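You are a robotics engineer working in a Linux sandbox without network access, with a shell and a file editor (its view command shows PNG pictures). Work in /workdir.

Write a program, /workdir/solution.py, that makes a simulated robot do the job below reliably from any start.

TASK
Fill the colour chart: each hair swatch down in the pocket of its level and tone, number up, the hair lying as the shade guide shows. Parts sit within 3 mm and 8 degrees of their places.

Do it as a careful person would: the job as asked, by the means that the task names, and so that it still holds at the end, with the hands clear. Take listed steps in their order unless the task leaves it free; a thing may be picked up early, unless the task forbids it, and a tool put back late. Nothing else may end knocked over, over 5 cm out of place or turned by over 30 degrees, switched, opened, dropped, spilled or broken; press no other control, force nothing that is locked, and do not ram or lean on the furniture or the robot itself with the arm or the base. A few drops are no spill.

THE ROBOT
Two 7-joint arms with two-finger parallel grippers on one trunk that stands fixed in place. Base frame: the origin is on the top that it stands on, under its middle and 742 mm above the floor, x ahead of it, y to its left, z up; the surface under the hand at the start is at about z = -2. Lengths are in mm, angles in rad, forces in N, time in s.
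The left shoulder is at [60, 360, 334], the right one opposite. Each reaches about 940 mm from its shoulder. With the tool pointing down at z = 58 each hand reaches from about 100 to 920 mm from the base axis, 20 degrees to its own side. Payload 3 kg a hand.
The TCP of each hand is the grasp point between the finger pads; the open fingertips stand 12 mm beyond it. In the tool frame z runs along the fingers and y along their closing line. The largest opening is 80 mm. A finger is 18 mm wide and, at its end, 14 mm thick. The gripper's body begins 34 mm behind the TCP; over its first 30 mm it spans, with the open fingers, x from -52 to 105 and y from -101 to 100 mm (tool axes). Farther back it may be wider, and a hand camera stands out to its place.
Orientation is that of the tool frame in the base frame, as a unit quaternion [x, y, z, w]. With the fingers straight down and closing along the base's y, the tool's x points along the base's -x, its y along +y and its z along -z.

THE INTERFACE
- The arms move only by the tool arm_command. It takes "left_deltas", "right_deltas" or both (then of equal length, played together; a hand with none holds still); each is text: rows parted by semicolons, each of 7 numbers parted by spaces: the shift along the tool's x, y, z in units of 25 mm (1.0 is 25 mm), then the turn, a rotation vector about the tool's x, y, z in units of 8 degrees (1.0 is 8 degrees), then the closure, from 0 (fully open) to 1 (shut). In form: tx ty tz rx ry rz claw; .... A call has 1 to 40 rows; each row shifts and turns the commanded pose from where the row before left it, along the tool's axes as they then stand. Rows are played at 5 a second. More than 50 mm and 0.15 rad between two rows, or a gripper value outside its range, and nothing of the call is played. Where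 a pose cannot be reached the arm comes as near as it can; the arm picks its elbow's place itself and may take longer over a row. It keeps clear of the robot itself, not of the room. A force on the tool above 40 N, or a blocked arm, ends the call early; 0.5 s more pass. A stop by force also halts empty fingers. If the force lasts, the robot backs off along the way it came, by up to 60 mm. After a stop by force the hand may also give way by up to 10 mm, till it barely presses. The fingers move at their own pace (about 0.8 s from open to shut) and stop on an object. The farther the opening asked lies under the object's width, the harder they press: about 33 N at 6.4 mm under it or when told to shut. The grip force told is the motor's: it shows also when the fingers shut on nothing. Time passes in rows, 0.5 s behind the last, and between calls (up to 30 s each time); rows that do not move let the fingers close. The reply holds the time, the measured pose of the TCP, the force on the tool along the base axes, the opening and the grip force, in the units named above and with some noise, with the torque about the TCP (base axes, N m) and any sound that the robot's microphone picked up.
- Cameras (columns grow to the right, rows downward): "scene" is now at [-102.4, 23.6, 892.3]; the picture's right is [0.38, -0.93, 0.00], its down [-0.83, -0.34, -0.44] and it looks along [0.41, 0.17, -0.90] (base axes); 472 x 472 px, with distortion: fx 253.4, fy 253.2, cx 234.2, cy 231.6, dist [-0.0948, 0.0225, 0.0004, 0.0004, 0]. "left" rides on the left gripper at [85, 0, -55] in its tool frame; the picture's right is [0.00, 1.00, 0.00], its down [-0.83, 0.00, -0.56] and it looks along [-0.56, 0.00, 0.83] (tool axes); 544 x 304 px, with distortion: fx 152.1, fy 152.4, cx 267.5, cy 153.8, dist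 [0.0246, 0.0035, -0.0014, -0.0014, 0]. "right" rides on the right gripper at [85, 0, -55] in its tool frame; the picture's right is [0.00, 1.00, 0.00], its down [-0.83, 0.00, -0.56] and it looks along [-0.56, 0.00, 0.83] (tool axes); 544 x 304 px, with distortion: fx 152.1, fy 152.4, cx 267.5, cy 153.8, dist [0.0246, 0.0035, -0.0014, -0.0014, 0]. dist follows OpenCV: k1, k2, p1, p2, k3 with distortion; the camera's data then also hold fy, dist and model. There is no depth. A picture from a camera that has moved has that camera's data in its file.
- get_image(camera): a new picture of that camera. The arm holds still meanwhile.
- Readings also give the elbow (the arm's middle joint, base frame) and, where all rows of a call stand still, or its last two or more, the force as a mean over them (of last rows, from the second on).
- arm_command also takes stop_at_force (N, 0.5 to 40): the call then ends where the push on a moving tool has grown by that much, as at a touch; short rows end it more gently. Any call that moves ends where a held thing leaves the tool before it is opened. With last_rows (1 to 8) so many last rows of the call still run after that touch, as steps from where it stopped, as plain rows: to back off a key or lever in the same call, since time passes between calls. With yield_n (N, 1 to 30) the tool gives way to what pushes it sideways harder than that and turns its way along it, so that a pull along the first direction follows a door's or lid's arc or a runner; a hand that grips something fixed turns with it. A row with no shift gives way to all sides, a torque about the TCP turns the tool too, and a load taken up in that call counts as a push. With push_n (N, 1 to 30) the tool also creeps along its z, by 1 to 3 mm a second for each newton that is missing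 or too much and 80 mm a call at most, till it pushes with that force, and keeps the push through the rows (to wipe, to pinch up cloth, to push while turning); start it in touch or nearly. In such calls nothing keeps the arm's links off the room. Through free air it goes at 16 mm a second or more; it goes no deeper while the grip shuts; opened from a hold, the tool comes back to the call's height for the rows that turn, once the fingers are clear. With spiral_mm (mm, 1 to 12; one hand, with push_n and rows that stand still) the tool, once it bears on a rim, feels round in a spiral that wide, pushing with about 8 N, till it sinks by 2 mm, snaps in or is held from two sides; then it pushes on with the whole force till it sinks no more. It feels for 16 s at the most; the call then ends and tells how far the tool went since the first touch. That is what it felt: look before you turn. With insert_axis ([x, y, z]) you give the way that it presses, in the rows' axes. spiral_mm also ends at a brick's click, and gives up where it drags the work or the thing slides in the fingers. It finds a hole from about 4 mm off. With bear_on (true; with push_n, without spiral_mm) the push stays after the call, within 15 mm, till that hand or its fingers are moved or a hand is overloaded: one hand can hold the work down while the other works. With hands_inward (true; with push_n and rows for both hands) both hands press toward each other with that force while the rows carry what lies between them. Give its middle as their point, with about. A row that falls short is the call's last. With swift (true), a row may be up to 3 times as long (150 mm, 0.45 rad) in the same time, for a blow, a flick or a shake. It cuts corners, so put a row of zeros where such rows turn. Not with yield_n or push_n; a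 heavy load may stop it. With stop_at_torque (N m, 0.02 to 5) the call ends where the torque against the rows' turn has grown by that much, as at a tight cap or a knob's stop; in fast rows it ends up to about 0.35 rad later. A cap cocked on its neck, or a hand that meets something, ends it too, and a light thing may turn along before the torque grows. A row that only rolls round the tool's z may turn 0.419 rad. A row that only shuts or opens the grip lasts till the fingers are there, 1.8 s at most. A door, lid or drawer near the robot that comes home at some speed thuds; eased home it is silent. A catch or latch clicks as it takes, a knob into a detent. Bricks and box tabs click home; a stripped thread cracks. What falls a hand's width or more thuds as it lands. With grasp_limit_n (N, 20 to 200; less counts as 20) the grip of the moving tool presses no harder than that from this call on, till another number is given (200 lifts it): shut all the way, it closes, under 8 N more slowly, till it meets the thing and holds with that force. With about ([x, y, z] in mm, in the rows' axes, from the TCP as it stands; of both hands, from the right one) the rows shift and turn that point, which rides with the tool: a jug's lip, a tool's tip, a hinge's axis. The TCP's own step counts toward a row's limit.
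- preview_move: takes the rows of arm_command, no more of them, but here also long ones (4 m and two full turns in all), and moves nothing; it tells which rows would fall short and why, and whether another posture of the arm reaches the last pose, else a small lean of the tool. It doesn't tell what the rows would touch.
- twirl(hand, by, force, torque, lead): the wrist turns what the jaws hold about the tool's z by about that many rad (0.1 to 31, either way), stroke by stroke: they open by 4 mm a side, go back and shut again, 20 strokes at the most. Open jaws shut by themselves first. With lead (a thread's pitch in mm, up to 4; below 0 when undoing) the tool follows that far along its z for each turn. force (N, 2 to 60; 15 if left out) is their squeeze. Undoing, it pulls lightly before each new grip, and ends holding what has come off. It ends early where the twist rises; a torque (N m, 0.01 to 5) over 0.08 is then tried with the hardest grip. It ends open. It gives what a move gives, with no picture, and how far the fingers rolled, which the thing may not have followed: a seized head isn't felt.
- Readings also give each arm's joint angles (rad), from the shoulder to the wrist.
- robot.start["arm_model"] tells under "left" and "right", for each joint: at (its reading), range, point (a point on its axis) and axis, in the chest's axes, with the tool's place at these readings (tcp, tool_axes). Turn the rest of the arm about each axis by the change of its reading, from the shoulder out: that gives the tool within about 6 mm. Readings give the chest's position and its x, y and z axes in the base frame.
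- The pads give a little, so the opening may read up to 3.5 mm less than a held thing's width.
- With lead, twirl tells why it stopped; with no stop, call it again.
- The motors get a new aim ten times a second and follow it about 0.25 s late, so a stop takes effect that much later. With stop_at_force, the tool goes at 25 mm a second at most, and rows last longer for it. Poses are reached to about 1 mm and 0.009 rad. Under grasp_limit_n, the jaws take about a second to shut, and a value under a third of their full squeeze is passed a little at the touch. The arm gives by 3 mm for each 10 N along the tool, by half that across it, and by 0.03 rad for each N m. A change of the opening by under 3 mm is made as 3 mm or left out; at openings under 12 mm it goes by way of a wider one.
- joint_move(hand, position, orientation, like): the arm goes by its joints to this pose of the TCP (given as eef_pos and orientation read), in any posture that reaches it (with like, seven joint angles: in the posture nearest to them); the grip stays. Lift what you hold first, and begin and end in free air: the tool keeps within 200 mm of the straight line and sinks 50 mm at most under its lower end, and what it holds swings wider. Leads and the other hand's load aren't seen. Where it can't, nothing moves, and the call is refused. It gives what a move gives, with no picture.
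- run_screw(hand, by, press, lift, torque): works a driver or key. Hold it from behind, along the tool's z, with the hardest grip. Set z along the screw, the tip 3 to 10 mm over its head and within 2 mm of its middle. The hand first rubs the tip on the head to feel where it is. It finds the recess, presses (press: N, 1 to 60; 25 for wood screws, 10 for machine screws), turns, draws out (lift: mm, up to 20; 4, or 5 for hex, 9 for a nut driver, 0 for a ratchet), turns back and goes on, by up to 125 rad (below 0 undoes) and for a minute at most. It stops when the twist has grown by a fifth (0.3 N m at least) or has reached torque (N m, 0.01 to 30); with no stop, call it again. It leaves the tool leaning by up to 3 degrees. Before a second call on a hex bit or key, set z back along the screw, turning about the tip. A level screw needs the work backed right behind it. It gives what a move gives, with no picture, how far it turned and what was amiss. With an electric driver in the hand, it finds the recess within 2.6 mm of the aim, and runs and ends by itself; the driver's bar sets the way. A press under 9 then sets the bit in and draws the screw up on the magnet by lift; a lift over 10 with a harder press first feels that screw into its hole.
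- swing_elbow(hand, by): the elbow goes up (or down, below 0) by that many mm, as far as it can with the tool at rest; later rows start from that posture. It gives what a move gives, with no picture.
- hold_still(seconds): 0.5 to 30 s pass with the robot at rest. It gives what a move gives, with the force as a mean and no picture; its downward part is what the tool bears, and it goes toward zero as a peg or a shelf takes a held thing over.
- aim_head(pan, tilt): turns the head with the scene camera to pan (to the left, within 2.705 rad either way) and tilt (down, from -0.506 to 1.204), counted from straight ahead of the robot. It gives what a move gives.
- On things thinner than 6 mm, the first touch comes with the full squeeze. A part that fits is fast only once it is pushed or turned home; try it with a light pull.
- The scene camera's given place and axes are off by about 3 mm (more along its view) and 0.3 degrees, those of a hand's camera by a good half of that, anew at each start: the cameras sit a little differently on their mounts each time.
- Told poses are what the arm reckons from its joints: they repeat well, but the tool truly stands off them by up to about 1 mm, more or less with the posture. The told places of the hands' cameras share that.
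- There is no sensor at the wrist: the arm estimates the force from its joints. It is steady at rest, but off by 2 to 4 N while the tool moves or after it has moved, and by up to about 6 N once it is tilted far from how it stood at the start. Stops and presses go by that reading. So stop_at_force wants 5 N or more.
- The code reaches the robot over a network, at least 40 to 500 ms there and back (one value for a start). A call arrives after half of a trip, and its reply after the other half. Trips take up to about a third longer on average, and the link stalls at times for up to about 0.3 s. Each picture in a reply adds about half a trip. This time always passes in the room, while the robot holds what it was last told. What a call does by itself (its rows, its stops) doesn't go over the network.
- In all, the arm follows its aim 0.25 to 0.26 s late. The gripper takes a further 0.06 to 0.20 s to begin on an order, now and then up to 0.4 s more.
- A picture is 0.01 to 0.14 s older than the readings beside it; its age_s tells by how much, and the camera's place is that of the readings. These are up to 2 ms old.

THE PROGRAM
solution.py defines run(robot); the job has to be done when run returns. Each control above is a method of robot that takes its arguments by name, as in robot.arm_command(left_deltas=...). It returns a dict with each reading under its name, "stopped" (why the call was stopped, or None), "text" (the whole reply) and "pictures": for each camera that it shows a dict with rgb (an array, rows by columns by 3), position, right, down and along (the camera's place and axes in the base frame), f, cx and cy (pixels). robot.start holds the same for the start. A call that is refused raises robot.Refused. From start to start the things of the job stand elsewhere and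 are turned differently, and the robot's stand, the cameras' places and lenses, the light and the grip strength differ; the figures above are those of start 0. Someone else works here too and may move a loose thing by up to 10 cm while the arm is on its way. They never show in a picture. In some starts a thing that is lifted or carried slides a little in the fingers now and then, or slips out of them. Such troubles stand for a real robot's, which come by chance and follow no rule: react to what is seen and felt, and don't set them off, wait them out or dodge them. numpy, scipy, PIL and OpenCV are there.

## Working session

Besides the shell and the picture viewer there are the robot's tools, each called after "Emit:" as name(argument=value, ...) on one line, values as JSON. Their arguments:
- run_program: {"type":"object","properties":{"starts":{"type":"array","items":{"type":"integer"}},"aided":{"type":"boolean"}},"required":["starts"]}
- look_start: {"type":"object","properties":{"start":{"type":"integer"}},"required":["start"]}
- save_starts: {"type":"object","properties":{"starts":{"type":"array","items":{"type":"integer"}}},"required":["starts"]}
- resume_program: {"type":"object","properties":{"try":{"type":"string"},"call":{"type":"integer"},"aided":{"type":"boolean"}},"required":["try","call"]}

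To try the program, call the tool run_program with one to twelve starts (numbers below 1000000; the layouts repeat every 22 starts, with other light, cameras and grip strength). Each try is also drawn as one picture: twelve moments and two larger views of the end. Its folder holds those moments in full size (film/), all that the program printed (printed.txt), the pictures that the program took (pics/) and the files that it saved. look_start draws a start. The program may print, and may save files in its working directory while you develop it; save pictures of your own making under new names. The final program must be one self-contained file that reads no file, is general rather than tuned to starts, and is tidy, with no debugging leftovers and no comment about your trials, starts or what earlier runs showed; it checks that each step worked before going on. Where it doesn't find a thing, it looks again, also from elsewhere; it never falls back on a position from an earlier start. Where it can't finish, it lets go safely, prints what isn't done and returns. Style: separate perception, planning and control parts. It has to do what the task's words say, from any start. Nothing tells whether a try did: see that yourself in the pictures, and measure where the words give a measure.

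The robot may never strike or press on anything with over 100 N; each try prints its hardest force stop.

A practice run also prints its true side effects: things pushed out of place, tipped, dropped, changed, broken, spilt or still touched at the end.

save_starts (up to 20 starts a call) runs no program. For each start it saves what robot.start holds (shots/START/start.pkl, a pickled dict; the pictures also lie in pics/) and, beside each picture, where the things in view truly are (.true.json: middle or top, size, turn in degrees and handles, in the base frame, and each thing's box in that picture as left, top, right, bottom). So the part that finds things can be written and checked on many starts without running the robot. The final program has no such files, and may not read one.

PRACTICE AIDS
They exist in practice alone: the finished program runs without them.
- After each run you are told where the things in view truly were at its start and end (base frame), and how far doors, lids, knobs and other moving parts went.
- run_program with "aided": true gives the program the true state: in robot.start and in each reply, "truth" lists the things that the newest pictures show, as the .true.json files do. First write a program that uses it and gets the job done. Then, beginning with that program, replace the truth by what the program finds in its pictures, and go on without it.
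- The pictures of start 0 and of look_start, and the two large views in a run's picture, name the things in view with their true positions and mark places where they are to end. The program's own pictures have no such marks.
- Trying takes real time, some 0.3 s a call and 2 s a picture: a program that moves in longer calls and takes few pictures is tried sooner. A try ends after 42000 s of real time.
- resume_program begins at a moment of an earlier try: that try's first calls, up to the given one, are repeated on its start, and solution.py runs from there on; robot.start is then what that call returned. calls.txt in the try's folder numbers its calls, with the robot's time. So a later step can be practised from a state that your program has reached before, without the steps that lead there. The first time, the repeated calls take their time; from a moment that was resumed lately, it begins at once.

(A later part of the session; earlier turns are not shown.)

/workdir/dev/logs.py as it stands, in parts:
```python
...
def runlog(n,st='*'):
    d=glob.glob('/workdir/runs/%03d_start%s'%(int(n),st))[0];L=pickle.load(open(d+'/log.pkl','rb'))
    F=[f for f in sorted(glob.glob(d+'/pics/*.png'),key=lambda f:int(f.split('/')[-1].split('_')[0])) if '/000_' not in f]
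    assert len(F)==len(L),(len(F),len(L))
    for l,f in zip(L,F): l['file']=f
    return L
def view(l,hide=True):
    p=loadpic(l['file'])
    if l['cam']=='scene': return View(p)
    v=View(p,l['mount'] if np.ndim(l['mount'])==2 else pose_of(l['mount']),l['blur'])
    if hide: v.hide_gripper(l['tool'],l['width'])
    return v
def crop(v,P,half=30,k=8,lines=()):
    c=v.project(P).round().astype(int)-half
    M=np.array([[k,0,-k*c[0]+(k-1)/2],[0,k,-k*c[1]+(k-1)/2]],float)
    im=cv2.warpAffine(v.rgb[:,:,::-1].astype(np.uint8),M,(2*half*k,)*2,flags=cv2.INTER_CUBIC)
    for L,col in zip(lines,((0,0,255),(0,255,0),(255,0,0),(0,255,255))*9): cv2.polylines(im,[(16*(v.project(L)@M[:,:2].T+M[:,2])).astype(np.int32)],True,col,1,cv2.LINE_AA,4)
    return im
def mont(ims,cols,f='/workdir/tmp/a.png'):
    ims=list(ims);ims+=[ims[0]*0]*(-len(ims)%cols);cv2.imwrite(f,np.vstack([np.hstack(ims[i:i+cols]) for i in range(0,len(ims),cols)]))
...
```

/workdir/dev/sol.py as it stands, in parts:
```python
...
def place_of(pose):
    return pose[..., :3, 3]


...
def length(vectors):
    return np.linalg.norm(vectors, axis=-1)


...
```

```bash
cd /workdir/dev; cat src/e_job.py; cat dbg.py; cat build.sh rep.sh ed.py logs.py
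```

```text
# ----------------------------------------------------------------------------
# The job
# ----------------------------------------------------------------------------

MOST_ROUNDS = 4
MOST_HANDLINGS = 12
CLOSE_LOOK, WIDE_LOOK = 65.0, 160.0


class Job:
    """Finds the chart and the swatches and puts them in one by one, checking each step."""

    def __init__(self, robot):
        self.robot = robot
        readings = dict(robot.start)
        chest = pose_of(readings["chest position"], Rotation.from_matrix(np.transpose(readings["chest axes"])).as_rotvec())
        self.arms = {name: Arm(readings["arm_model"][name], chest) for name in HANDS}
        self.hands = {name: Hand(robot, name, readings) for name in HANDS}
        self.scene = self.planner = None
        self.active = None
        self.held = None
        self.handlings = collections.Counter()

    # Getting about

    def go(self, name, goal, beyond=()):
        """Take a hand to a pose by a clear route, provided that it can go on to the poses beyond."""
        if self.active not in (None, name):
            self.park()
        hand = self.hands[name]
        room = self.planner.room(name, other_joints=self.hands[other_hand(name)].joints)
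        ways = routes(room, hand.tool, hand.joints, goal, max(hand.width, hand.opening), self.held)
        for route, postures in itertools.islice(ways, 3):
            tools = np.array([*route, *beyond])
            postures = np.vstack([postures[:-1], room.arm.solve(tools[len(route) - 1:])[0]])
            self.mind_elbow(hand, room, tools, postures)
            if hand.can_follow(tools[1:]):
                break
        else:
            raise Setback("there is no clear way")
        self.active = name
        while len(tools) > len(beyond) + 1:
            count = np.clip(safe_stretch(room, hand.joints, tools, postures), 1, len(tools) - len(beyond) - 1)
            if not hand.travel(tools[1:count + 1]):
                raise Setback("the arm was stopped on its way")
            tools, postures = tools[count:], postures[count:]
            self.mind_elbow(hand, room, tools, postures)

    @staticmethod
    def mind_elbow(hand, room, tools, postures):
        if safe_stretch(room, hand.joints, tools, postures) < len(tools) - 1:
            hand.take_posture(postures[0])

    def park(self, name=None):
        """Bring a hand, by default the working one, to its rest."""
        name = name or self.active
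        if name is not None:
            self.go(name, self.planner.rests[name])
            self.hands[name].take_posture(self.planner.rest_joints[name])
            self.active = None

    # Looking

    def picture(self, name):
        view = self.hands[name].look() if name in HANDS else View(self.robot.get_image(camera=name)["pictures"][name])
        view.hide_balls(POST_BALLS)
        for hand, arm in self.arms.items():
            view.hide_balls(np.vstack([arm.hull(self.hands[hand].joints) + (0, 0, 0, 10), arm.foot]))
        return view

    def overviews(self):
        yield View(self.robot.start["pictures"]["scene"])
        for pan in (0.0, 0.5, -0.5):
            self.robot.aim_head(pan=pan, tilt=1.1)
            yield self.picture("scene")

    def take_in(self, view):
        """Find the table, the chart and its guide in an overview; tells whether they show."""
        pose = self.scene.chart.pose if self.scene else find_chart_outline(view)
        guide = None if pose is None else find_guide(view, Chart(pose))
        if guide is not None:
            chart = self.scene.chart if self.scene else Chart(pose)
            self.scene = Scene(find_table(view, chart), chart, guide)
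            self.planner = Planner(self.arms, self.scene)
        return guide is not None

    def find_scene(self):
        for view in self.overviews():
            self.scene = None
            if self.take_in(view):
                for name in HANDS:
                    self.park(name)
                if any([self.study_chart(name) for name in HANDS]) and self.take_in(view):
                    return
        raise Setback("the chart and its guide weren't found")

    def study_chart(self, name):
        """Locate the chart exactly, read which pocket takes which shade and learn how this hand's camera sits."""
        hand, views = self.hands[name], []
        hand.mount = np.eye(4)
        first = Hand(self.robot, name, self.robot.start)
        hand.mount = find_camera_mount([View(self.robot.start["pictures"][name]), hand.look()], [first.tool, hand.tool])
        for tool in self.planner.chart_outlooks():
            with contextlib.suppress(Setback):
                self.go(name, tool)
                views.append(self.picture(name))
                chart = read_chart(views, self.scene.chart.pose)
                if chart is not None:
                    hand.blur = find_blur(views[-1], chart)
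                    lean, chart.pose = find_camera_lean(views[-1], hand.tool, chart)
                    hand.mount = hand.mount @ lean
                    self.scene.chart = chart
                    return True
        return False

    def look_at(self, point, height=CLOSE_LOOK):
        """A picture of a place from nearby, if there is a way there, and the swatches whose numbers it shows."""
        tools = {name: hand.tool for name, hand in self.hands.items()}
        for name, tool in self.planner.outlooks(point + BLOCK_HEIGHT * UP, height, tools):
            with contextlib.suppress(Setback):
                self.go(name, tool)
                view = self.picture(name)
                return view, self.scene.note(view, point, 170)
        return None, []

    def recheck(self, swatches):
        """Look at each of these swatches again, and forget those that aren't there."""
        while swatches:
            _, seen = self.look_at(place_of(swatches[0].pose))
            if swatches[0] not in seen:
                self.scene.forget(swatches[0])
            swatches = [swatch for swatch in swatches[1:] if swatch not in seen]

    def follow_up(self, spots):
        """While swatches are missing, look closely at the spots that no known one explains."""
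        scene = self.scene
        while scene.missing():
            spots = [spot for spot in spots if not any(swatch.covers(spot) for swatch in scene.swatches)]
            if not spots:
                return
            here = place_of(self.hands[self.active].tool if self.active else scene.chart.pose)
            nearest = min(spots, key=lambda spot: length(spot - here))
            self.look_at(nearest)
            spots = [spot for spot in spots if length(spot - nearest) > 30]

    def search_near(self, point):
        """Look round a place for missing swatches; gives the wide picture, if there is one."""
        view, _ = self.look_at(point, WIDE_LOOK)
        for spots in self.scene.spots(view) if view else ():
            self.follow_up([spot for spot in spots if length(spot - point) < 250])
        return view

    def search(self):
        """Look for missing swatches where something shows from afar, then on the chart, then where little shows."""
        scene = self.scene
        self.park()
        views = [self.picture(name) for name in ("scene", *HANDS)]
        whole, partial = (sum(spots, []) for spots in zip(*map(scene.spots, views)))
        self.follow_up(whole)
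        self.follow_up(partial)
        self.follow_up(list(transform(scene.chart.pose, grid((-85, 45), (-130, -30, 70), [BOARD_HEIGHT]))))
        tried = []
        while scene.missing() and len(tried) < 8:
            tried.append(scene.least_seen(views, tried))
            views += filter(None, [self.search_near(tried[-1])])

    def confirm(self, swatch, seen):
        """Make sure that a swatch lies where it is believed to; gives the further picture that this took, if any."""
        if swatch in seen:
            return None
        view, seen = self.look_at(place_of(swatch.pose))
        if swatch not in seen:
            self.scene.forget(swatch)
            raise Setback(f"{swatch.shade} isn't where it was thought to be")
        return view

    # Handling

    def hover(self, move, beyond=()):
        """Stand over the swatch and see exactly where it lies; tells the tool pose that takes it."""
        hand, swatch, shade = self.hands[move.hand], move.swatch, move.swatch.shade
        hand.opening = move.grasp.opening
        tool = swatch.pose @ move.grasp.tool
        views = []
        for stand in self.planner.stands_over(move):
            self.go(move.hand, stand, [moved(tool, LIFT * UP), tool, *beyond])
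            view = self.picture(move.hand)
            if swatch in self.scene.note(view, place_of(swatch.pose), 30 if views else 120):
                views.append(view)
            elif legible(view, swatch.pose, 0.05):
                views = []
        if not views:
            views = [self.confirm(swatch, [])]
            self.go(move.hand, moved(tool, LIFT * UP), [tool, *beyond])
        if swatch.shade != shade:
            raise Setback(f"{shade} reads as {swatch.shade} from nearby")
        lean = 0.3 * (tilt_of(swatch.pose) > TILTED)
        swatch.pose = refine(swatch.pose, (3, 3, 1 + 10 * lean, lean, lean, 0.2), number_clues(views, shade))
        tool = swatch.pose @ move.grasp.tool
        if self.planner.room(move.hand, swatch).finger_slack(tool[None], hand.opening)[0] < -FINGER_MARGIN:
            raise Setback(f"there is no room for the fingers at {shade}")
        return tool

    def pick(self, move):
        hand, swatch = self.hands[move.hand], move.swatch
        if not hand.descend(self.hover(move), BLOCK_HEIGHT):
            raise Setback(f"the fingers met something at {swatch.shade}")
        hand.grip(0, 200 if move.grasp.width == BLOCK_WIDTH else 20)
        if not hand.holds(move.grasp.width):
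            hand.grip(max(move.grasp.opening, min(hand.width + RELEASE_GAP, FULL_OPENING)))
            raise Setback(f"the fingers missed {swatch.shade}")
        self.held = squeezed(inverse(hand.tool) @ swatch.pose, move.grasp)
        self.scene.forget(swatch)
        hand.rise(LIFT)
        self.check_hold(move)

    def check_hold(self, move):
        if not self.hands[move.hand].holds(move.grasp.width):
            raise Setback(f"{move.swatch.shade} has slipped")

    def release(self, move, pose, opening, height):
        """Let go of the held swatch, which then lies at the pose, and rise clear of it."""
        hand, swatch = self.hands[move.hand], move.swatch
        hand.grip(opening)
        self.held, swatch.pose = None, pose
        self.scene.swatches.append(swatch)
        hand.rise(height)
        self.confirm(swatch, self.scene.note(self.picture(move.hand), place_of(pose), 20))

    def insert(self, move):
        scene, hand, shade = self.scene, self.hands[move.hand], move.swatch.shade
        self.pick(move)
        height = LIFT - BOARD_HEIGHT
        for _ in range(2):
            tool = move.target @ inverse(self.held)
            self.go(move.hand, moved(tool, height * UP), [tool])
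            self.check_hold(move)
            view = self.picture(move.hand)
            self.held = find_held(view, hand.tool, self.held, shade)
            view.hide_swatch(hand.tool @ self.held)
            pocket = locate_pocket(view, scene.chart, shade, scene.filled())
            if hand.seat(pocket @ inverse(self.held)):
                self.release(move, pocket, BLOCK_WIDTH + RELEASE_GAP, height)
                return
            hand.rise(height)
            self.check_hold(move)
        raise Setback(f"{shade} doesn't go into its pocket")

    def relay(self, move):
        self.pick(move)
        self.lay_down(move)

    def lay_down(self, move):
        hand, tool = self.hands[move.hand], move.target @ inverse(self.held)
        self.go(move.hand, moved(tool, LIFT * UP), [tool])
        hand.touch_down(tool, 4)
        self.release(move, move.target, max(move.grasp.opening, hand.width + RELEASE_GAP), LIFT)

    def drag(self, move):
        hand, swatch = self.hands[move.hand], move.swatch
        tool = self.hover(move, [move.target @ move.grasp.tool])
        if not hand.touch_down(tool, 5):
            raise Setback(f"the fingers didn't find the top of {swatch.shade}")
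        hand.draw_along((place_of(move.target) - place_of(swatch.pose)) * (1, 1, 0))
        swatch.pose = moved(swatch.pose, (place_of(hand.tool) - place_of(tool)) * (1, 1, 0))
        hand.rise(LIFT)
        self.confirm(swatch, self.scene.note(self.picture(move.hand), place_of(swatch.pose), 120))

    def recover(self, move):
        """After a setback: get clear, lay down what is still held, and see how things lie now."""
        scene, hand, swatch = self.scene, self.hands[move.hand], move.swatch
        hand.rise(max(0, scene.chart.table + BLOCK_HEIGHT + LIFT - hand.aim[2, 3]))
        if self.held is not None:
            below = transform(hand.tool @ self.held, [(0, 0, 0)])
            swatch.pose = level_pose(*below[0, :2], scene.chart.floor(below)[0], 0)
            self.empty_hand(move)
        self.recheck([swatch])
        if swatch.shade in scene.missing():
            self.search_near(place_of(swatch.pose))

    def empty_hand(self, move):
        hand = self.hands[move.hand]
        if hand.width > 3:
            for way in self.planner.lay_downs(move.hand, move.swatch, move.grasp, place_of(move.swatch.pose))[:30:3]:
                with contextlib.suppress(Setback):
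                    if self.held is not None and hand.width > 3:
                        self.lay_down(way)
        self.let_go()

    def let_go(self):
        """Set down right here whatever is still held."""
        if self.held is not None and self.hands[self.active].width > 3:
            hand = self.hands[self.active]
            hand.move(moved(hand.aim, (self.scene.chart.table + FINGERTIP - hand.aim[2, 3]) * UP), 2.5)
            hand.grip(min(hand.width + RELEASE_GAP, FULL_OPENING))
            hand.rise(LIFT)
        self.held = None

    # The whole

    def survey(self):
        """Bring what is known up to date."""
        self.recheck(list(self.scene.swatches))
        if self.scene.missing():
            self.search()

    def work_off(self):
        """Handle the loose swatches for as long as there is a way to."""
        scene = self.scene
        while True:
            self.recheck(scene.doubles())
            loose = [swatch for swatch in scene.loose() if self.handlings[swatch.shade] < MOST_HANDLINGS]
            move = self.planner.next_move([swatch for swatch in loose if swatch.shade not in scene.filled()], self.active)
            if move.kind is None:
                return
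            self.handlings[move.swatch.shade] += 1
            try:
                getattr(self, move.kind)(move)
            except Setback as setback:
                print(f"Setback: {setback}.")
                self.planner.note_failure(move)
                self.recover(move)

    def fill_chart(self):
        self.find_scene()
        self.survey()
        for _ in range(MOST_ROUNDS):
            if self.undone():
                self.work_off()
                self.survey()

    def undone(self):
        return [shade for shade in SHADES if not self.scene or shade not in self.scene.filled()]


def run(robot):
    job = Job(robot)
    for step in (job.fill_chart, job.let_go, job.park):
        try:
            step()
        except (Setback, robot.Refused) as trouble:
            print(f"Stopped: {trouble}.")
    print(f"Not in their pockets: {', '.join(job.undone())}." if job.undone() else "All swatches are in their pockets.")


# ---- debug wrapper ----
import time, pickle, traceback
np.set_printoptions(suppress=True,precision=2,linewidth=220)
LOG=[];DBG={'truth':[]}
def _p(*a): print('%6.1f'%DBG['job'].hands['left'].readings['clock'],*a)
def _pp(P): return '%s %.1f'%(place_of(P).round(1),np.degrees(yaw_of(P)))+(' tilt %.0f'%np.degrees(tilt_of(P)) if tilt_of(P)>.02 else '')
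def _wrap(cls,name,after=None,before=None):
    f=getattr(cls,name)
    def g(self,*a,**k):
        if before: before(self,*a,**k)
        r=f(self,*a,**k)
        if after: after(self,r,*a,**k)
        return r
    setattr(cls,name,g)
class _R:
    def __init__(s,r): s.r=r;s.start=r.start;s.Refused=r.Refused;s.n=0
    def __getattr__(s,k):
        f=getattr(s.r,k)
        def g(**a):
            r=f(**a);s.n+=1
            if k=='get_image':
                DBG['truth']=r.get('truth',[]);c=a['camera'];j=DBG['job'];h=j.hands.get(c)
                LOG.append(dict(n=s.n,cam=c,truth=DBG['truth'],tool=h and h.tool,width=h and h.width,mount=h and h.mount,blur=h and h.blur,phase=DBG.get('phase'),chart=j.scene and j.scene.chart.pose,guide=j.scene and j.scene.guide,notes=[]))
            if k=='preview_move' and 'short' in r['text']: _p('   PREVIEW',r['text'][:170],'...',r['text'][-130:])
            if k=='arm_command' and (r['stopped'] or 'out of reach' in r['text']):
                h=[x for x in HANDS if x+'_deltas' in a][0];_p('   STOP #%d'%s.n,(r['stopped'] or r['text'][r['text'].index('out of reach'):])[:130],r[h+'_eef_pos'],r[h+'_ft_force'],r[h+'_gripper_width'])
            if 'spiral_mm' in a: _p('   SPIRAL',[x[-22:] for x in r['text'].split('\n') if 'first touch' in x])
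            if k=='joint_move': _p('   posture',a['hand'],np.array(a['position']),DBG['job'].hands[a['hand']].joints[2],'->',r[a['hand']+'_joint angles'][2],round(a['like'][2],2),r['stopped'] or '')
            return r
        return g
def _move(self,m):
    DBG['phase']=m.kind;_p('#%d'%self.robot.n,m.kind.upper(),m.swatch.shade,m.hand,'cost %.1f'%m.cost,_pp(m.swatch.pose),'h%d p%d'%(np.degrees(heading_and_lean(m.grasp.tool)[0]).round(),np.degrees(np.arcsin(m.grasp.tool[2,0])).round()),'' if m.kind=='insert' else _pp(m.target))
for _k in ('insert','relay','drag'): _wrap(Job,_k,before=_move)
_wrap(Job,'look_at',before=lambda s,p,h=0:(DBG.update(phase='look'),_p('#%d'%s.robot.n,'look',p.round(),h)))
_wrap(Job,'search',before=lambda s:_p('SEARCH',len(s.scene.missing())),after=lambda s,r:_p('search done',s.scene.missing(),len(s.scene.swatches)))
_wrap(Job,'study_chart',lambda s,r,n:_p('chart',n,r,_pp(s.scene.chart.pose),s.scene.chart.levels,s.scene.chart.tones,'blur %.1f'%s.hands[n].blur,'mount',place_of(s.hands[n].mount),np.degrees(turn_between(np.eye(4),s.hands[n].mount))))
_wrap(Job,'find_scene',lambda s,r:_p('guide',_pp(s.scene.guide@shift(0,96.5)),[(t['centre'],t['yaw']) for l in LOG for t in l['truth'] if t['name']!='hair swatch'][:1]))
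_wrap(Hand,'seat',lambda s,r,g,*a:_p('   seat',r,(place_of(s.tool)-place_of(g))@g[:3,:3],'F',s.reading('ft_force'),s.width))
_fn=find_numbers
def find_numbers(view,*a):
    t=time.time();R=_fn(view,*a);LOG[-1]['notes']+=[('read',r.pose,r.scores,r.sharpness) for r in R]
    _p('   read',' '.join('%s(%.2f/%.1f/%.1f)'%(r.shade,r.scores.max(),r.sharpness,-np.sort(r.evidence)[-2]) for r in R),'%.1fs'%(time.time()-t));return R
_fh=find_held
def find_held(view,tool,held,shade,*a):
    P=tool@held;F=refine(P,(.5,3,3,.15,.01,.02),number_clues([view],shade));r=_fh(view,tool,held,shade,*a);LOG[-1]['notes'].append(('held',held,shade,r))
    _p('   held',place_of(inverse(P)@F),np.degrees(turn_between(P,F)),clue_scores(number_clues([view],shade),P),clue_scores(number_clues([view],shade),F),'' if r is held else 'LOST' if r is None else ('SLID',place_of(inverse(held)@r),np.degrees(turn_between(held,r))));return r
_lp=locate_pocket
def locate_pocket(view,chart,shade,filled):
    r=_lp(view,chart,shade,filled);LOG[-1]['notes'].append(('pocket',r,shade,set(filled)));_p('   pocket',place_of(inverse(chart.pocket(shade))@r));return r
_wrap(Job,'__init__',lambda s,r,*a:DBG.update(job=s))
_run=run
def run(robot):
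    t=time.process_time()
    try: _run(_R(robot))
    except Exception: print(traceback.format_exc())
    pickle.dump(LOG,open('log.pkl','wb'));print('cpu %.0f'%(time.process_time()-t),'pics',len(LOG));print('.'*1300)
#!/bin/bash
# build.sh [debug]
cd /workdir/dev; cat src/[a-y]_*.py > sol.py
if [ -n "$1" ]; then cat sol.py "$@" > ../solution.py; else cp sol.py ../solution.py; fi
#!/bin/bash
# rep.sh run [start]
for d in /workdir/runs/$(printf %03d $1)_start${2:-*}; do f=$d/printed.txt
echo "== $(basename $d) L$(( ${d##*start} % 22 )) ins $(grep -c INSERT $f) drag $(grep -c DRAG $f) relay $(grep -c RELAY $f) spiral $(grep -c SPIRAL $f) looks $(grep -c ' look ' $f) post $(grep -c posture $f) prev $(grep -c PREVIEW $f) slid $(grep -c SLID $f) | $(grep '^cpu' $f) | $(grep '^All\|^Not in' $f)"
awk '/INSERT|DRAG|RELAY/{m=$0} /^Setback|^Stopped|Error|passed its|blocked|left the tool|out of reach|seat False/{if(m!="")print m; m=""; print "      " $0}' $f | sed 's/stopped in row//; s/; the command[^[]*/ /; s/  */ /g' | cut -c1-170 | head -${3:-14}
done
def edit(f,*pairs):
    p='/workdir/dev/src/'+[n for n in __import__('os').listdir('/workdir/dev/src') if n.startswith(f+'_')][0] if len(f)==1 else f
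    s=open(p).read()
    for a,b in zip(pairs[::2],pairs[1::2]):
        if isinstance(a,tuple):
            assert s.count(a[0])==1,(s.count(a[0]),a[0]);i=s.index(a[0]);j=s.index(a[1],i+1) if a[1] else len(s);s=s[:i]+b+s[j:]
        else:
            assert s.count(a)==1,(s.count(a),a);s=s.replace(a,b)
    open(p,'w').write(s)
from common import *
from sol import *
import glob,time,sys
np.set_printoptions(suppress=True,precision=2,linewidth=200)
def runlog(n,st='*'):
    d=glob.glob('/workdir/runs/%03d_start%s'%(int(n),st))[0];L=pickle.load(open(d+'/log.pkl','rb'))
    F=[f for f in sorted(glob.glob(d+'/pics/*.png'),key=lambda f:int(f.split('/')[-1].split('_')[0])) if '/000_' not in f]
    assert len(F)==len(L),(len(F),len(L))
    for l,f in zip(L,F): l['file']=f
    return L
def view(l,hide=True):
    p=loadpic(l['file'])
    if l['cam']=='scene': return View(p)
    v=View(p,l['mount'] if np.ndim(l['mount'])==2 else pose_of(l['mount']),l['blur'])
    if hide: v.hide_gripper(l['tool'],l['width'])
    return v
def crop(v,P,half=30,k=8,lines=()):
    c=v.project(P).round().astype(int)-half
    M=np.array([[k,0,-k*c[0]+(k-1)/2],[0,k,-k*c[1]+(k-1)/2]],float)
    im=cv2.warpAffine(v.rgb[:,:,::-1].astype(np.uint8),M,(2*half*k,)*2,flags=cv2.INTER_CUBIC)
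    for L,col in zip(lines,((0,0,255),(0,255,0),(255,0,0),(0,255,255))*9): cv2.polylines(im,[(16*(v.project(L)@M[:,:2].T+M[:,2])).astype(np.int32)],True,col,1,cv2.LINE_AA,4)
    return im
def mont(ims,cols,f='/workdir/tmp/a.png'):
    ims=list(ims);ims+=[ims[0]*0]*(-len(ims)%cols);cv2.imwrite(f,np.vstack([np.hstack(ims[i:i+cols]) for i in range(0,len(ims),cols)]))
TOP=np.array([(-10,-8,18),(10,-8,18),(10,8,18),(-10,8,18.)])
```

```bash
cd /workdir/dev; cat common.py setup.py t_plan.py ex7.py | head -150; ls /workdir/runs | tail -20; ls /workdir/runs/013_start0; grep -n "slipped\|left the tool" /workdir/runs/01[0-3]*/printed.txt | cut -c1-220
```

```text
import pickle,json,numpy as np,cv2
def load(i): return pickle.load(open(f'/workdir/shots/{i}/start.pkl','rb'))
def truth(i):
    out={}
    for c in ('scene','left','right'):
        for t in json.load(open(f'/workdir/shots/{i}/pics/000_{c}.true.json'))['things']:
            out[(t['name'],)+tuple(t.get('centre',t.get('top',[])))]=t
    return list(out.values())
def project(p,P):
    P=np.asarray(P,float)-np.asarray(p['position'])
    z=P@np.asarray(p['along']); x=P@np.asarray(p['right'])/z; y=P@np.asarray(p['down'])/z
    k1,k2,p1,p2,k3=p['dist']; r2=x*x+y*y; g=1+k1*r2+k2*r2*r2+k3*r2**3
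    u=(x*g+2*p1*x*y+p2*(r2+2*x*x))*p['f']+p['cx']; v=(y*g+p1*(r2+2*y*y)+2*p2*x*y)*p['fy']+p['cy']
    u=np.where(z>0,u,-1e4)
    return np.stack([u,v],-1)
def topview(p,x0,x1,y0,y1,z,s):
    # picture up = +x, picture left = +y
    X,Y=np.meshgrid(np.arange(x1,x0,-s),np.arange(y1,y0,-s),indexing='ij')
    uv=project(p,np.stack([X,Y,np.full_like(X,z)],-1).astype(float)).astype(np.float32)
    return cv2.remap(p['rgb'],uv[...,0],uv[...,1],cv2.INTER_CUBIC)
def loadpic(path):
    p=json.load(open(path[:-4]+'.json')); p['rgb']=cv2.imread(path)[:,:,::-1].copy()
    for k in ('position','right','down','along','dist'): p[k]=np.array(p[k],float)
    return p
from common import load,truth,pickle,loadpic
from sol import *
import time,sys
np.set_printoptions(suppress=True,precision=2,linewidth=200)
S=pickle.load(open('/workdir/dev/scenes.pkl','rb'))
def desc(g): 
    h,l=heading_and_lean(g.tool);return 'h%d pitch %d'%(round(np.degrees(h)),round(np.degrees(np.arcsin(g.tool[2,0]))))
def setup(i):
    s=load(i);c,g,o=S[i];ch=Chart(c);chest=pose_of(s['chest position'])
    arms={h:Arm(s['arm_model'][h],chest) for h in HANDS};sc=Scene(Table(*o),ch,g);pl=Planner(arms,sc)
    P=[level_pose(*t['centre'][:2],c[2,3],np.radians(t['yaw']))@shift(0,20) for t in truth(i) if t['name']=='hair swatch']
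    perm=np.random.default_rng(i).permutation(16)
    sc.swatches=[Swatch(p,np.eye(16)[k]) for p,k in zip(P,perm)]
    return sc,pl
def only(sc,x,y):
    sc.swatches=[min(sc.swatches,key=lambda w:length(place_of(w.pose)[:2]-(x,y)))];return sc.swatches[0]
from common import load,truth,pickle
from sol import *
import time,sys
np.set_printoptions(suppress=True,precision=2,linewidth=200)
S=pickle.load(open('scenes.pkl','rb'));n=collections.Counter()
def desc(g): 
    h,l=heading_and_lean(g.tool);return 'h%d pitch %d'%(round(np.degrees(h)),round(np.degrees(np.arcsin(g.tool[2,0]))))
for i in map(int,sys.argv[1:]):
    s=load(i);c,g,o=S[i];ch=Chart(c);chest=pose_of(s['chest position']);t0=time.time()
    arms={h:Arm(s['arm_model'][h],chest) for h in HANDS};sc=Scene(Table(*o),ch,g);pl=Planner(arms,sc)
    P=[level_pose(*t['centre'][:2],c[2,3],np.radians(t['yaw']))@shift(0,20) for t in truth(i) if t['name']=='hair swatch']
    perm=np.random.default_rng(i).permutation(16)
    sc.swatches=[Swatch(p,np.eye(16)[k]) for p,k in zip(P,perm)]
    tools={h:pose_of(s[h+'_eef_pos'],Rotation.from_quat(s[h+'_orientation']).as_rotvec()) for h in HANDS};J={h:np.array(s[h+'_joint angles']) for h in HANDS};rows=[0]
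    def go(h,goal,op,sw=None,held=None):
        t=time.time();r=next(routes(pl.room(h,sw,J[other_hand(h)]),tools[h],J[h],goal,op,held),None)
        if r is None or time.time()-t>2: print('    ROUTE',r is not None,h,place_of(tools[h]),place_of(goal),'%.1fs'%(time.time()-t))
        if r is not None:
            r,q=r;rows[0]+=len(r);n['elbow']+=safe_stretch(pl.room(h,sw,J[other_hand(h)]),J[h],r,q)<len(r)-1
            for a,b in zip(r,r[1:]): assert length(turn_between(a,b))<.149
            if held is not None and r[:,2,3].max()>c[2,3]+90: print('    high carry',r[:,2,3].max().round())
        tools[h]=goal;J[h]=arms[h].solve(goal[None])[0][0]
    for h in HANDS: go(h,pl.rests[h],80)
    for sw in sc.swatches:
        if not pl.outlooks(place_of(sw.pose)+18*UP,65,tools): print('no outlook',place_of(sw.pose))
    act=None
    for k in range(30):
        if not sc.loose():break
        m=pl.next_move(sc.loose(),act);n[m.kind]+=1
        if m.kind is None: print('   STUCK',[(place_of(w.pose).round(),np.degrees(yaw_of(w.pose)).round()) for w in sc.loose()]);break
        if m.cost>EASY or m.kind!='insert': print('  ',m.kind,m.hand,'%.1f'%m.cost,place_of(m.swatch.pose).round(),np.degrees(yaw_of(m.swatch.pose)).round(),desc(m.grasp),(place_of(m.target)-place_of(m.swatch.pose)).round(),'intr',pl.room(m.hand).intrusion((m.swatch.pose@m.grasp.tool)[None]))
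        if act and act!=m.hand: go(act,pl.rests[act],32)
        act=m.hand;go(act,moved(m.swatch.pose@m.grasp.tool,LIFT*UP),32)
        goal=moved(m.target@m.grasp.tool,(LIFT-10*(m.kind=='insert'))*UP)
        if m.kind=='drag': tools[act]=goal;J[act]=arms[act].solve(goal[None])[0][0]
        else: go(act,goal,20,m.swatch,inverse(m.grasp.tool))
        m.swatch.pose=m.target
    print('L',i,'moves',k,'rows',rows,'%.0fs'%(time.time()-t0),flush=True)
print(n)


import pickle
def run(robot):
    job=Job(robot);job.clear_view();job.find_scene();job.park();log=[]
    np.set_printoptions(suppress=True,precision=2,linewidth=200)
    rng=np.random.default_rng(1)
    for name,sg in (('left',1),('right',-1)):
        hand=job.hands[name];arm=job.arms[name]
        goals=[(300,-300,60,0),(400,0,180,0),(220,-400,-160,30),(400,0,180,0),(250,150,90,0),(400,0,180,0),(200,-150,-90,0),(350,50,0,0),(450,300,100,0),(400,0,180,0),(130,120,0,0),(400,0,180,0)]
        for x,y,h,p in goals:
            goal=moved(pointing_down(np.radians(h*sg))@pose_of(turn=(0,np.radians(p),0)),(x,y*sg,110))
            room=job.planner.room(name,None,job.hands[other_hand(name)].joints)
            if np.isinf(room.judge(goal[None],80)[0]): print('skip',x,y);continue
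            r=next(routes(room,hand.tool,hand.joints,goal,80),None)
            if r is None or not hand.can_follow(r): print('no route',x,y);continue
            for k in range(0,len(r),3):
                a,q=hand.aim,hand.joints;ok=hand.follow(r[k:k+3]);log.append((name,'move',a,q,r[k:k+3],hand.joints,hand.reading('elbow')))
                m=arm.solve(hand.tool[None],np.array([arm.wound_heading(hand.tool,hand.joints)]))[0][0]
                dev=length(arm.balls(m)-arm.balls(hand.joints)).max()
                if dev>130:
                    q=hand.joints;res=robot.swing_elbow(hand=name,by=200);hand.readings.update(res);hand.aim=hand.tool
                    print('  swing',q,hand.joints,dev.round(),length(arm.balls(m)-arm.balls(hand.joints)).max().round(),res['text'][-200:].split('\n')[-1]);log.append((name,'swing',a,q,None,hand.joints,hand.reading('elbow')))
                if not ok: print(hand.readings['text'][-200:]);break
            print(name,x,y,h,p,hand.joints,m,dev.round())
        job.active=name;job.park()
    pickle.dump((log,dict(robot.start,pictures=None)),open('elbow.pkl','wb'))
004_start4
005_start4
006_start4
007_start4
008_start15
009_start4
010_start4
011_start2
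011_start25
011_start38
011_start4
012_start16
013_start0
013_start14
013_start15
013_start20
013_start25
013_start38
013_start4
013_start9
calls.txt
film
film.png
log.pkl
pics
printed.txt
solution.py
/workdir/runs/013_start0/printed.txt:59: 211.8    STOP #123 stopped in row 13 (left hand): the held thing left the tool; the commanded pose is now the measured one [384.2, 196.2, 60.4] [0.8, 0.7, 0.4] 0.0
/workdir/runs/013_start0/printed.txt:136: 441.0    STOP #273 stopped in row 34 (right hand): the held thing left the tool; the commanded pose is now the measured one [418.8, 289.0, 59.1] [-1.5, -1.9, -1.5] 0.0
/workdir/runs/013_start0/printed.txt:392:1370.2    STOP #775 stopped in row 16 (left hand): the held thing left the tool; the commanded pose is now the measured one [447.4, 199.7, 59.6] [-0.9, 1.2, -0.8] 0.0
/workdir/runs/013_start25/printed.txt:76: 271.2    STOP #173 stopped in row 4 (right hand): the held thing left the tool; the commanded pose is now the measured one [411.7, -259.0, 55.1] [0.8, 0.2, -2.1] 0.0
/workdir/runs/013_start25/printed.txt:77:Setback: 10.1 has slipped.
```

```bash
cd /workdir/dev; ./build.sh dbg.py; cat > t.py <<'E'
from logs import *
L=runlog(13,0)
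seen=set()
ims=[]
for l in L:
    for t in l['truth']:
        if t.get('tilt',0)>3:
            k=(tuple(np.round(t['centre'],-0).astype(int)//3),)
            if k not in seen: seen.add(k);print(l['n'],l['cam'],t)
T=[l for l in L if l['cam']!='scene' and any(t.get('tilt',0)>50 for t in l['truth'])]
print(len(T))
T=sorted(T[:30],key=lambda l:length(place_of(view(l).pose)-[t for t in l['truth'] if t.get('tilt',0)>50][0]['centre']))[:6]
for l in T:
    c=np.array([t for t in l['truth'] if t.get('tilt',0)>50][0]['centre'])
    ims.append(crop(view(l),c,80,3))
mont(ims,3)
E
python t.py
```

```text
127 left {'name': 'hair swatch', 'centre': [354.0, 201.0, 21.0], 'size': [25.0, 56.0, 18.0], 'yaw': -154.0, 'tilt': 66, 'foot_top_z': [5.0, 37.0]}
263 right {'name': 'hair swatch', 'centre': [352.0, 203.0, 21.0], 'size': [25.0, 56.0, 18.0], 'yaw': -153.0, 'tilt': 68, 'foot_top_z': [5.0, 37.0]}
410 right {'name': 'hair swatch', 'centre': [344.0, 166.0, 17.0], 'size': [25.0, 56.0, 18.0], 'yaw': -30.0, 'tilt': 169, 'foot_top_z': [3.0, 31.0]}
672 right {'name': 'hair swatch', 'centre': [343.0, 169.0, 17.0], 'size': [25.0, 56.0, 18.0], 'yaw': -34.0, 'tilt': 168, 'foot_top_z': [2.0, 31.0]}
757 right {'name': 'hair swatch', 'centre': [345.0, 169.0, 17.0], 'size': [25.0, 56.0, 18.0], 'yaw': -44.0, 'tilt': 168, 'foot_top_z': [2.0, 31.0]}
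810 right {'name': 'hair swatch', 'centre': [341.0, 171.0, 18.0], 'size': [25.0, 56.0, 18.0], 'yaw': -50.0, 'tilt': 171, 'foot_top_z': [6.0, 30.0]}
832 left {'name': 'hair swatch', 'centre': [341.0, 173.0, 15.0], 'size': [25.0, 56.0, 18.0], 'yaw': -50.0, 'tilt': 159, 'foot_top_z': [-4.0, 34.0]}
837 left {'name': 'hair swatch', 'centre': [332.0, 174.0, 12.0], 'size': [25.0, 56.0, 18.0], 'yaw': -41.0, 'tilt': 159, 'foot_top_z': [-7.0, 31.0]}
837 left {'name': 'hair swatch', 'centre': [338.0, 176.0, 19.0], 'size': [25.0, 56.0, 18.0], 'yaw': -134.0, 'tilt': 4, 'foot_top_z': [8.0, 30.0]}
195
```

View /workdir/tmp/a.png

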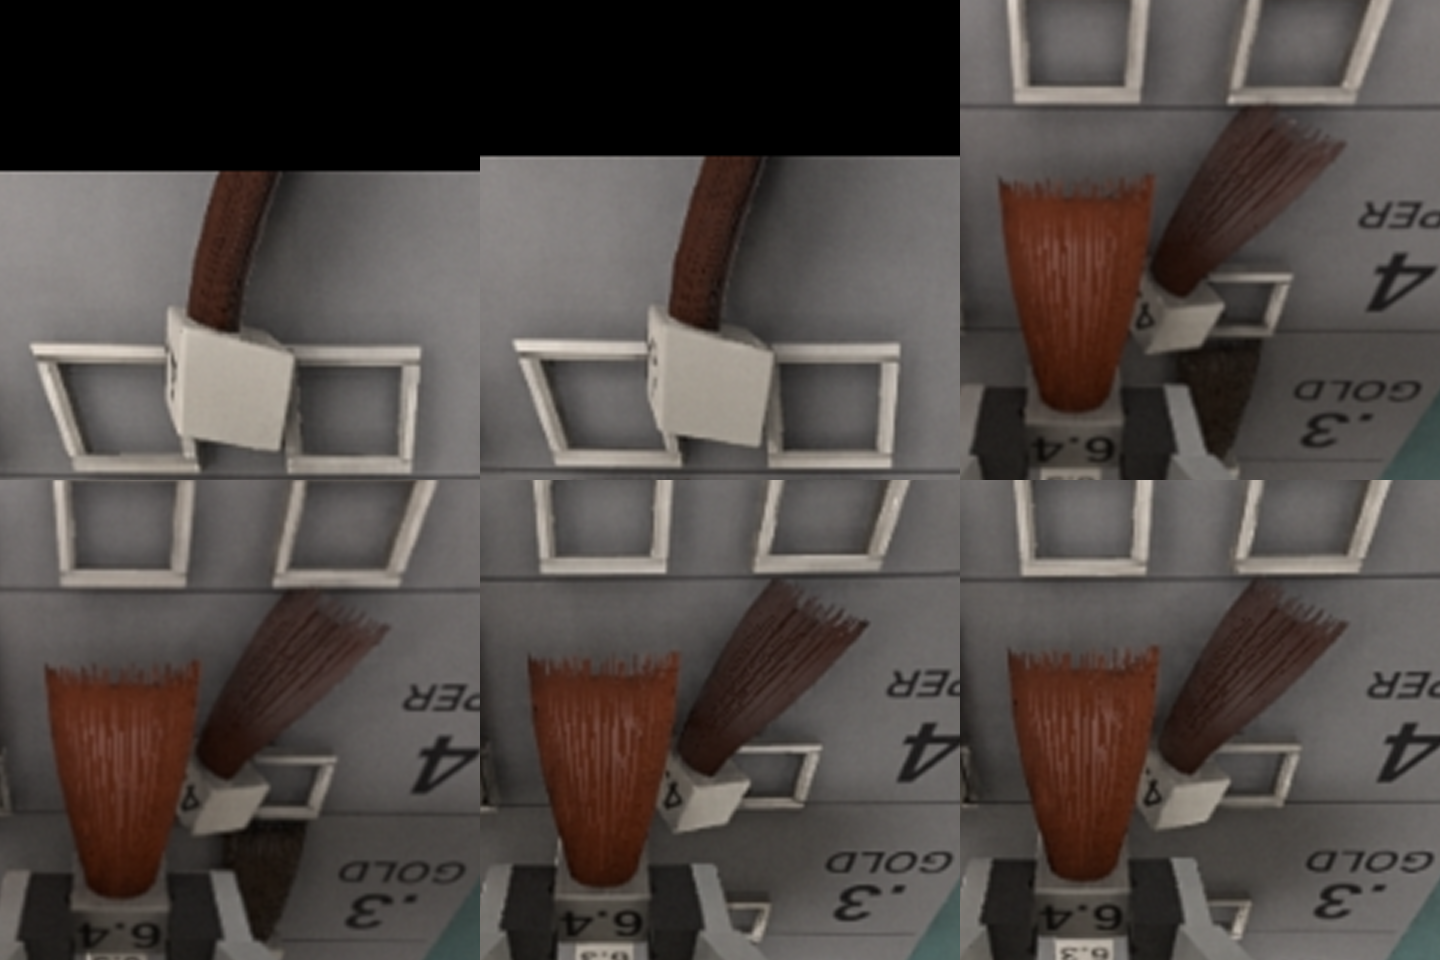

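```bash
cd /workdir/dev; export OMP_NUM_THREADS=1; (python t_plan.py 0 1 2 3 4 5 6 7 8 9 10 > /tmp/p1.txt & python t_plan.py 11 12 13 14 15 16 17 18 19 20 21 > /tmp/p2.txt; wait); cat /tmp/p1.txt /tmp/p2.txt | cut -c1-140
```

```text
   relay left 4.2 [117. -80.  -2.] 20.0 h-90 pitch -24 [145.  77.   0.] intr [0.]
   drag right 4.9 [270. 388.  -2.] 174.0 h165 pitch -15 [ 22. -21.   0.] intr [0.]
   drag left 6.1 [ 76. -15.  -2.] 123.0 h0 pitch 55 [110.  48.   0.] intr [0.]
   drag right 6.1 [ 55. 216.  -2.] -127.0 h75 pitch -15 [ 84. -33.   0.] intr [0.]
L 0 moves 20 rows [799] 49s
    high carry 91.0
   drag right 3.0 [559. 182.   0.] 169.0 h-30 pitch 0 [-30.   5.   0.] intr [0.]
   drag left 3.3 [658. 286.   0.] 103.0 h150 pitch 0 [11. 59.  0.] intr [0.]
   drag left 5.0 [  89. -180.    0.] -20.0 h60 pitch -15 [59. 13.  0.] intr [0.]
   drag right 5.4 [214. 424.   0.] 177.0 h-30 pitch 44 [101. -65.   0.] intr [0.]
L 1 moves 20 rows [926] 45s
   drag left 3.6 [591. 179.  -5.] -171.0 h-15 pitch 0 [-59.  10.   0.] intr [0.]
   drag left 4.1 [ 116. -191.   -5.] -12.0 h60 pitch -15 [25. 17.  0.] intr [0.]
L 2 moves 18 rows [697] 22s
   drag right 3.9 [266. 391.  -5.] -23.0 h15 pitch -15 [ 47. -37.   0.] intr [0.]
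L 3 moves 16 rows [709] 15s
   drag left 3.9 [127.  -5.  -5.] 63.0 h60 pitch 30 [30. -1.  0.] intr [0.]
L 4 moves 17 rows [784] 18s
   drag right 3.3 [ 498. -253.   -4.] -144.0 h-15 pitch 0 [-39.  46.   0.] intr [0.]
   drag right 3.3 [ 510. -168.   -4.] 179.0 h15 pitch 0 [-57. -18.   0.] intr [0.]
   drag left 3.8 [ 238. -291.   -4.] -158.0 h120 pitch -26 [57. 18.  0.] intr [0.]
L 5 moves 19 rows [746] 33s
   relay left 4.3 [527.  15.  -4.] -152.0 h0 pitch 0 [-85.  94.   0.] intr [0.]
   drag left 4.3 [116. -45.  -4.] -166.0 h90 pitch -26 [ 54. -72.   0.] intr [0.]
   drag right 4.5 [165. 252.  -4.] 134.0 h150 pitch -15 [ 36. -48.   0.] intr [0.]
   insert right 4.8 [235. 329.  -4.] -153.0 h90 pitch -24 [  70. -467.   10.] intr [0.]
   drag left 4.9 [ 198. -321.   -4.] 65.0 h135 pitch 44 [87. 22.  0.] intr [0.]
L 6 moves 20 rows [892] 79s
   drag left 3.6 [ 162. -225.   -4.] -137.0 h-135 pitch -15 [58. 15.  0.] intr [0.]
   drag right 3.9 [243. 330.  -4.] 135.0 h-120 pitch -26 [ 52. -30.   0.] intr [0.]
   drag right 4.0 [140. 244.  -4.] 68.0 h-150 pitch -26 [ 52. -30.   0.] intr [0.]
   drag right 4.4 [77. 79. -4.] -76.0 h135 pitch -26 [116.  30.   0.] intr [0.]
L 7 moves 20 rows [803] 52s
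   drag left 3.3 [ 164. -221.   -2.] -155.0 h-105 pitch -15 [ 0. 30.  0.] intr [0.]
   drag right 3.9 [ 98. 202.  -2.] -42.0 h0 pitch -15 [ 42. -43.   0.] intr [0.]
   drag right 4.4 [ 537. -101.   -2.] -3.0 h180 pitch 0 [  -2. -180.    0.] intr [0.]
L 8 moves 19 rows [746] 38s
   relay left 3.8 [475. -56.  -1.] -8.0 h180 pitch 0 [ -16. -126.    0.] intr [0.]
   drag right 4.0 [ 82. 191.  -1.] 173.0 h150 pitch -15 [ 55. -24.   0.] intr [0.]
   drag right 5.6 [195. 320.  -1.] 172.0 h0 pitch 44 [ 62. -65.   0.] intr [0.]
   drag left 9.2 [ 59. -64.  -1.] -7.0 h165 pitch 44 [ 22. -56.   0.] intr [0.]
    high carry 112.0
L 9 moves 20 rows [936] 44s
   drag right 5.1 [136.  17.  -8.] 15.0 h0 pitch -15 [ 13. 149.   0.] intr [0.]
   relay right 5.1 [513. -82.  -8.] -9.0 h180 pitch 0 [-90. -77.   0.] intr [0.]
L 10 moves 18 rows [725] 26s
Counter({'insert': 175, 'elbow': 46, 'drag': 28, 'relay': 4})
   drag left 3.3 [530. 139.  -9.] -35.0 h-150 pitch 0 [-59.  -8.   0.] intr [0.]
   drag right 3.7 [142. 202.  -9.] 113.0 h165 pitch -15 [ 58. -16.   0.] intr [0.]
   relay left 6.2 [  64. -121.   -9.] 131.0 h180 pitch -24 [ 150. -106.    0.] intr [0.]
L 11 moves 18 rows [813] 35s
   drag left 4.9 [269. 436.  -1.] -176.0 h30 pitch 44 [ 43. -79.   0.] intr [0.]
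L 12 moves 15 rows [620] 15s
   drag left 3.3 [ 178. -222.   -7.] -146.0 h-120 pitch -15 [16. 25.  0.] intr [0.]
   drag right 3.8 [ 628. -335.   -7.] -122.0 h0 pitch 0 [ 35. -49.   0.] intr [0.]
   drag left 4.2 [ 217. -326.   -7.] -119.0 h105 pitch -26 [88. 20.  0.] intr [0.]
   drag right 4.9 [ 69. 215.  -7.] -73.0 h30 pitch -26 [ 76. -48.   0.] intr [0.]
L 13 moves 20 rows [762] 51s
   relay left 3.2 [137. -79.  -9.] 58.0 h-90 pitch -12 [59. 82.  0.] intr [0.]
   drag right 3.4 [288. 374.  -9.] 121.0 h165 pitch -15 [29. -6.  0.] intr [0.]
   drag left 4.5 [451.  26.  -9.] -8.0 h165 pitch 0 [ -99. -150.    0.] intr [0.]
   drag right 4.4 [485.  69.  -9.] 127.0 h15 pitch 0 [ -99. -150.    0.] intr [0.]
   drag right 4.5 [108. 100.  -9.] -126.0 h165 pitch -15 [125. -83.   0.] intr [0.]
   drag right 9.1 [ 17. -98.  -9.] 114.0 h-90 pitch 55 [-59. -12.   0.] intr [0.]
    ROUTE False right [305.49 247.52  51.9 ] [   7.6  -102.2    65.48] 11.6s
    ROUTE False right [ -43.   -110.53   54.23] [255.59 170.22  54.23] 10.9s
L 14 moves 21 rows [754] 100s
   drag right 3.3 [ 527. -266.  -10.] -18.0 h-150 pitch 0 [-55.  23.   0.] intr [0.]
   drag left 3.5 [ 118. -106.  -10.] 153.0 h135 pitch -15 [ 42. -43.   0.] intr [0.]
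   drag left 4.0 [ 252. -368.  -10.] 20.0 h-15 pitch -26 [43. 42.  0.] intr [0.]
   drag right 5.4 [110.  85. -10.] -172.0 h-150 pitch -26 [64. 63.  0.] intr [0.]
   relay right 5.5 [527.  73. -10.] 20.0 h180 pitch -12 [-52.  71.   0.] intr [0.]
   drag left 5.8 [  38. -171.  -10.] 124.0 h75 pitch 44 [90. -1.  0.] intr [0.]
   relay right 5.8 [542. -34. -10.] -2.0 h180 pitch -12 [-67. 178.   0.] intr [0.]
   drag right 6.3 [170. 358. -10.] 112.0 h-105 pitch -35 [ 105. -107.    0.] intr [0.]
L 15 moves 24 rows [1043] 139s
L 16 moves 15 rows [740] 12s
   drag right 3.6 [145. 232.  -6.] -61.0 h-30 pitch -15 [ 24. -55.   0.] intr [0.]
   drag left 4.6 [ 207. -331.   -6.] 116.0 h60 pitch 44 [62. 65.  0.] intr [0.]
   relay right 5.7 [496. -25.  -6.] -167.0 h0 pitch -12 [-76. 160.   0.] intr [0.]
L 17 moves 19 rows [876] 37s
   drag left 3.9 [155. -32.  -5.] -12.0 h-45 pitch -15 [60.  1.  0.] intr [0.]
   drag right 5.0 [212. 397.  -5.] 102.0 h60 pitch 44 [ 86. -83.   0.] intr [0.]
L 18 moves 17 rows [761] 24s
   drag left 3.1 [ 464. -167.  -10.] 177.0 h-45 pitch 0 [-29.   8.   0.] intr [0.]
   drag right 3.3 [566. 149. -10.] -172.0 h-60 pitch 0 [15. 58.  0.] intr [0.]
   drag right 4.0 [212. 290. -10.] -42.0 h-120 pitch 30 [ 58. -15.   0.] intr [0.]
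   drag left 4.7 [ 166. -275.  -10.] 52.0 h15 pitch -26 [89. 12.  0.] intr [0.]
L 19 moves 19 rows [819] 51s
   drag right 4.4 [127. 234.  -3.] 127.0 h165 pitch -26 [ 88. -19.   0.] intr [0.]
   drag left 7.1 [ 81. 254.  -3.] -71.0 h180 pitch 55 [ 99. -68.   0.] intr [0.]
   drag right 7.1 [189. 323.  -3.] 78.0 h-60 pitch -35 [ 148. -103.    0.] intr [0.]
   drag right 26.7 [497. -31.  -3.] -143.0 h-15 pitch -15 [-32. 177.   0.] intr [0.]
   drag right 3.8 [465. 146.  -3.] -143.0 h-30 pitch 0 [-89. -16.   0.] intr [0.]
L 20 moves 21 rows [913] 37s
   drag right 4.9 [147. 263.  -7.] -69.0 h-15 pitch -26 [ 75. -49.   0.] intr [0.]
L 21 moves 17 rows [630] 16s
Counter({'insert': 169, 'elbow': 50, 'drag': 32, 'relay': 5})
```

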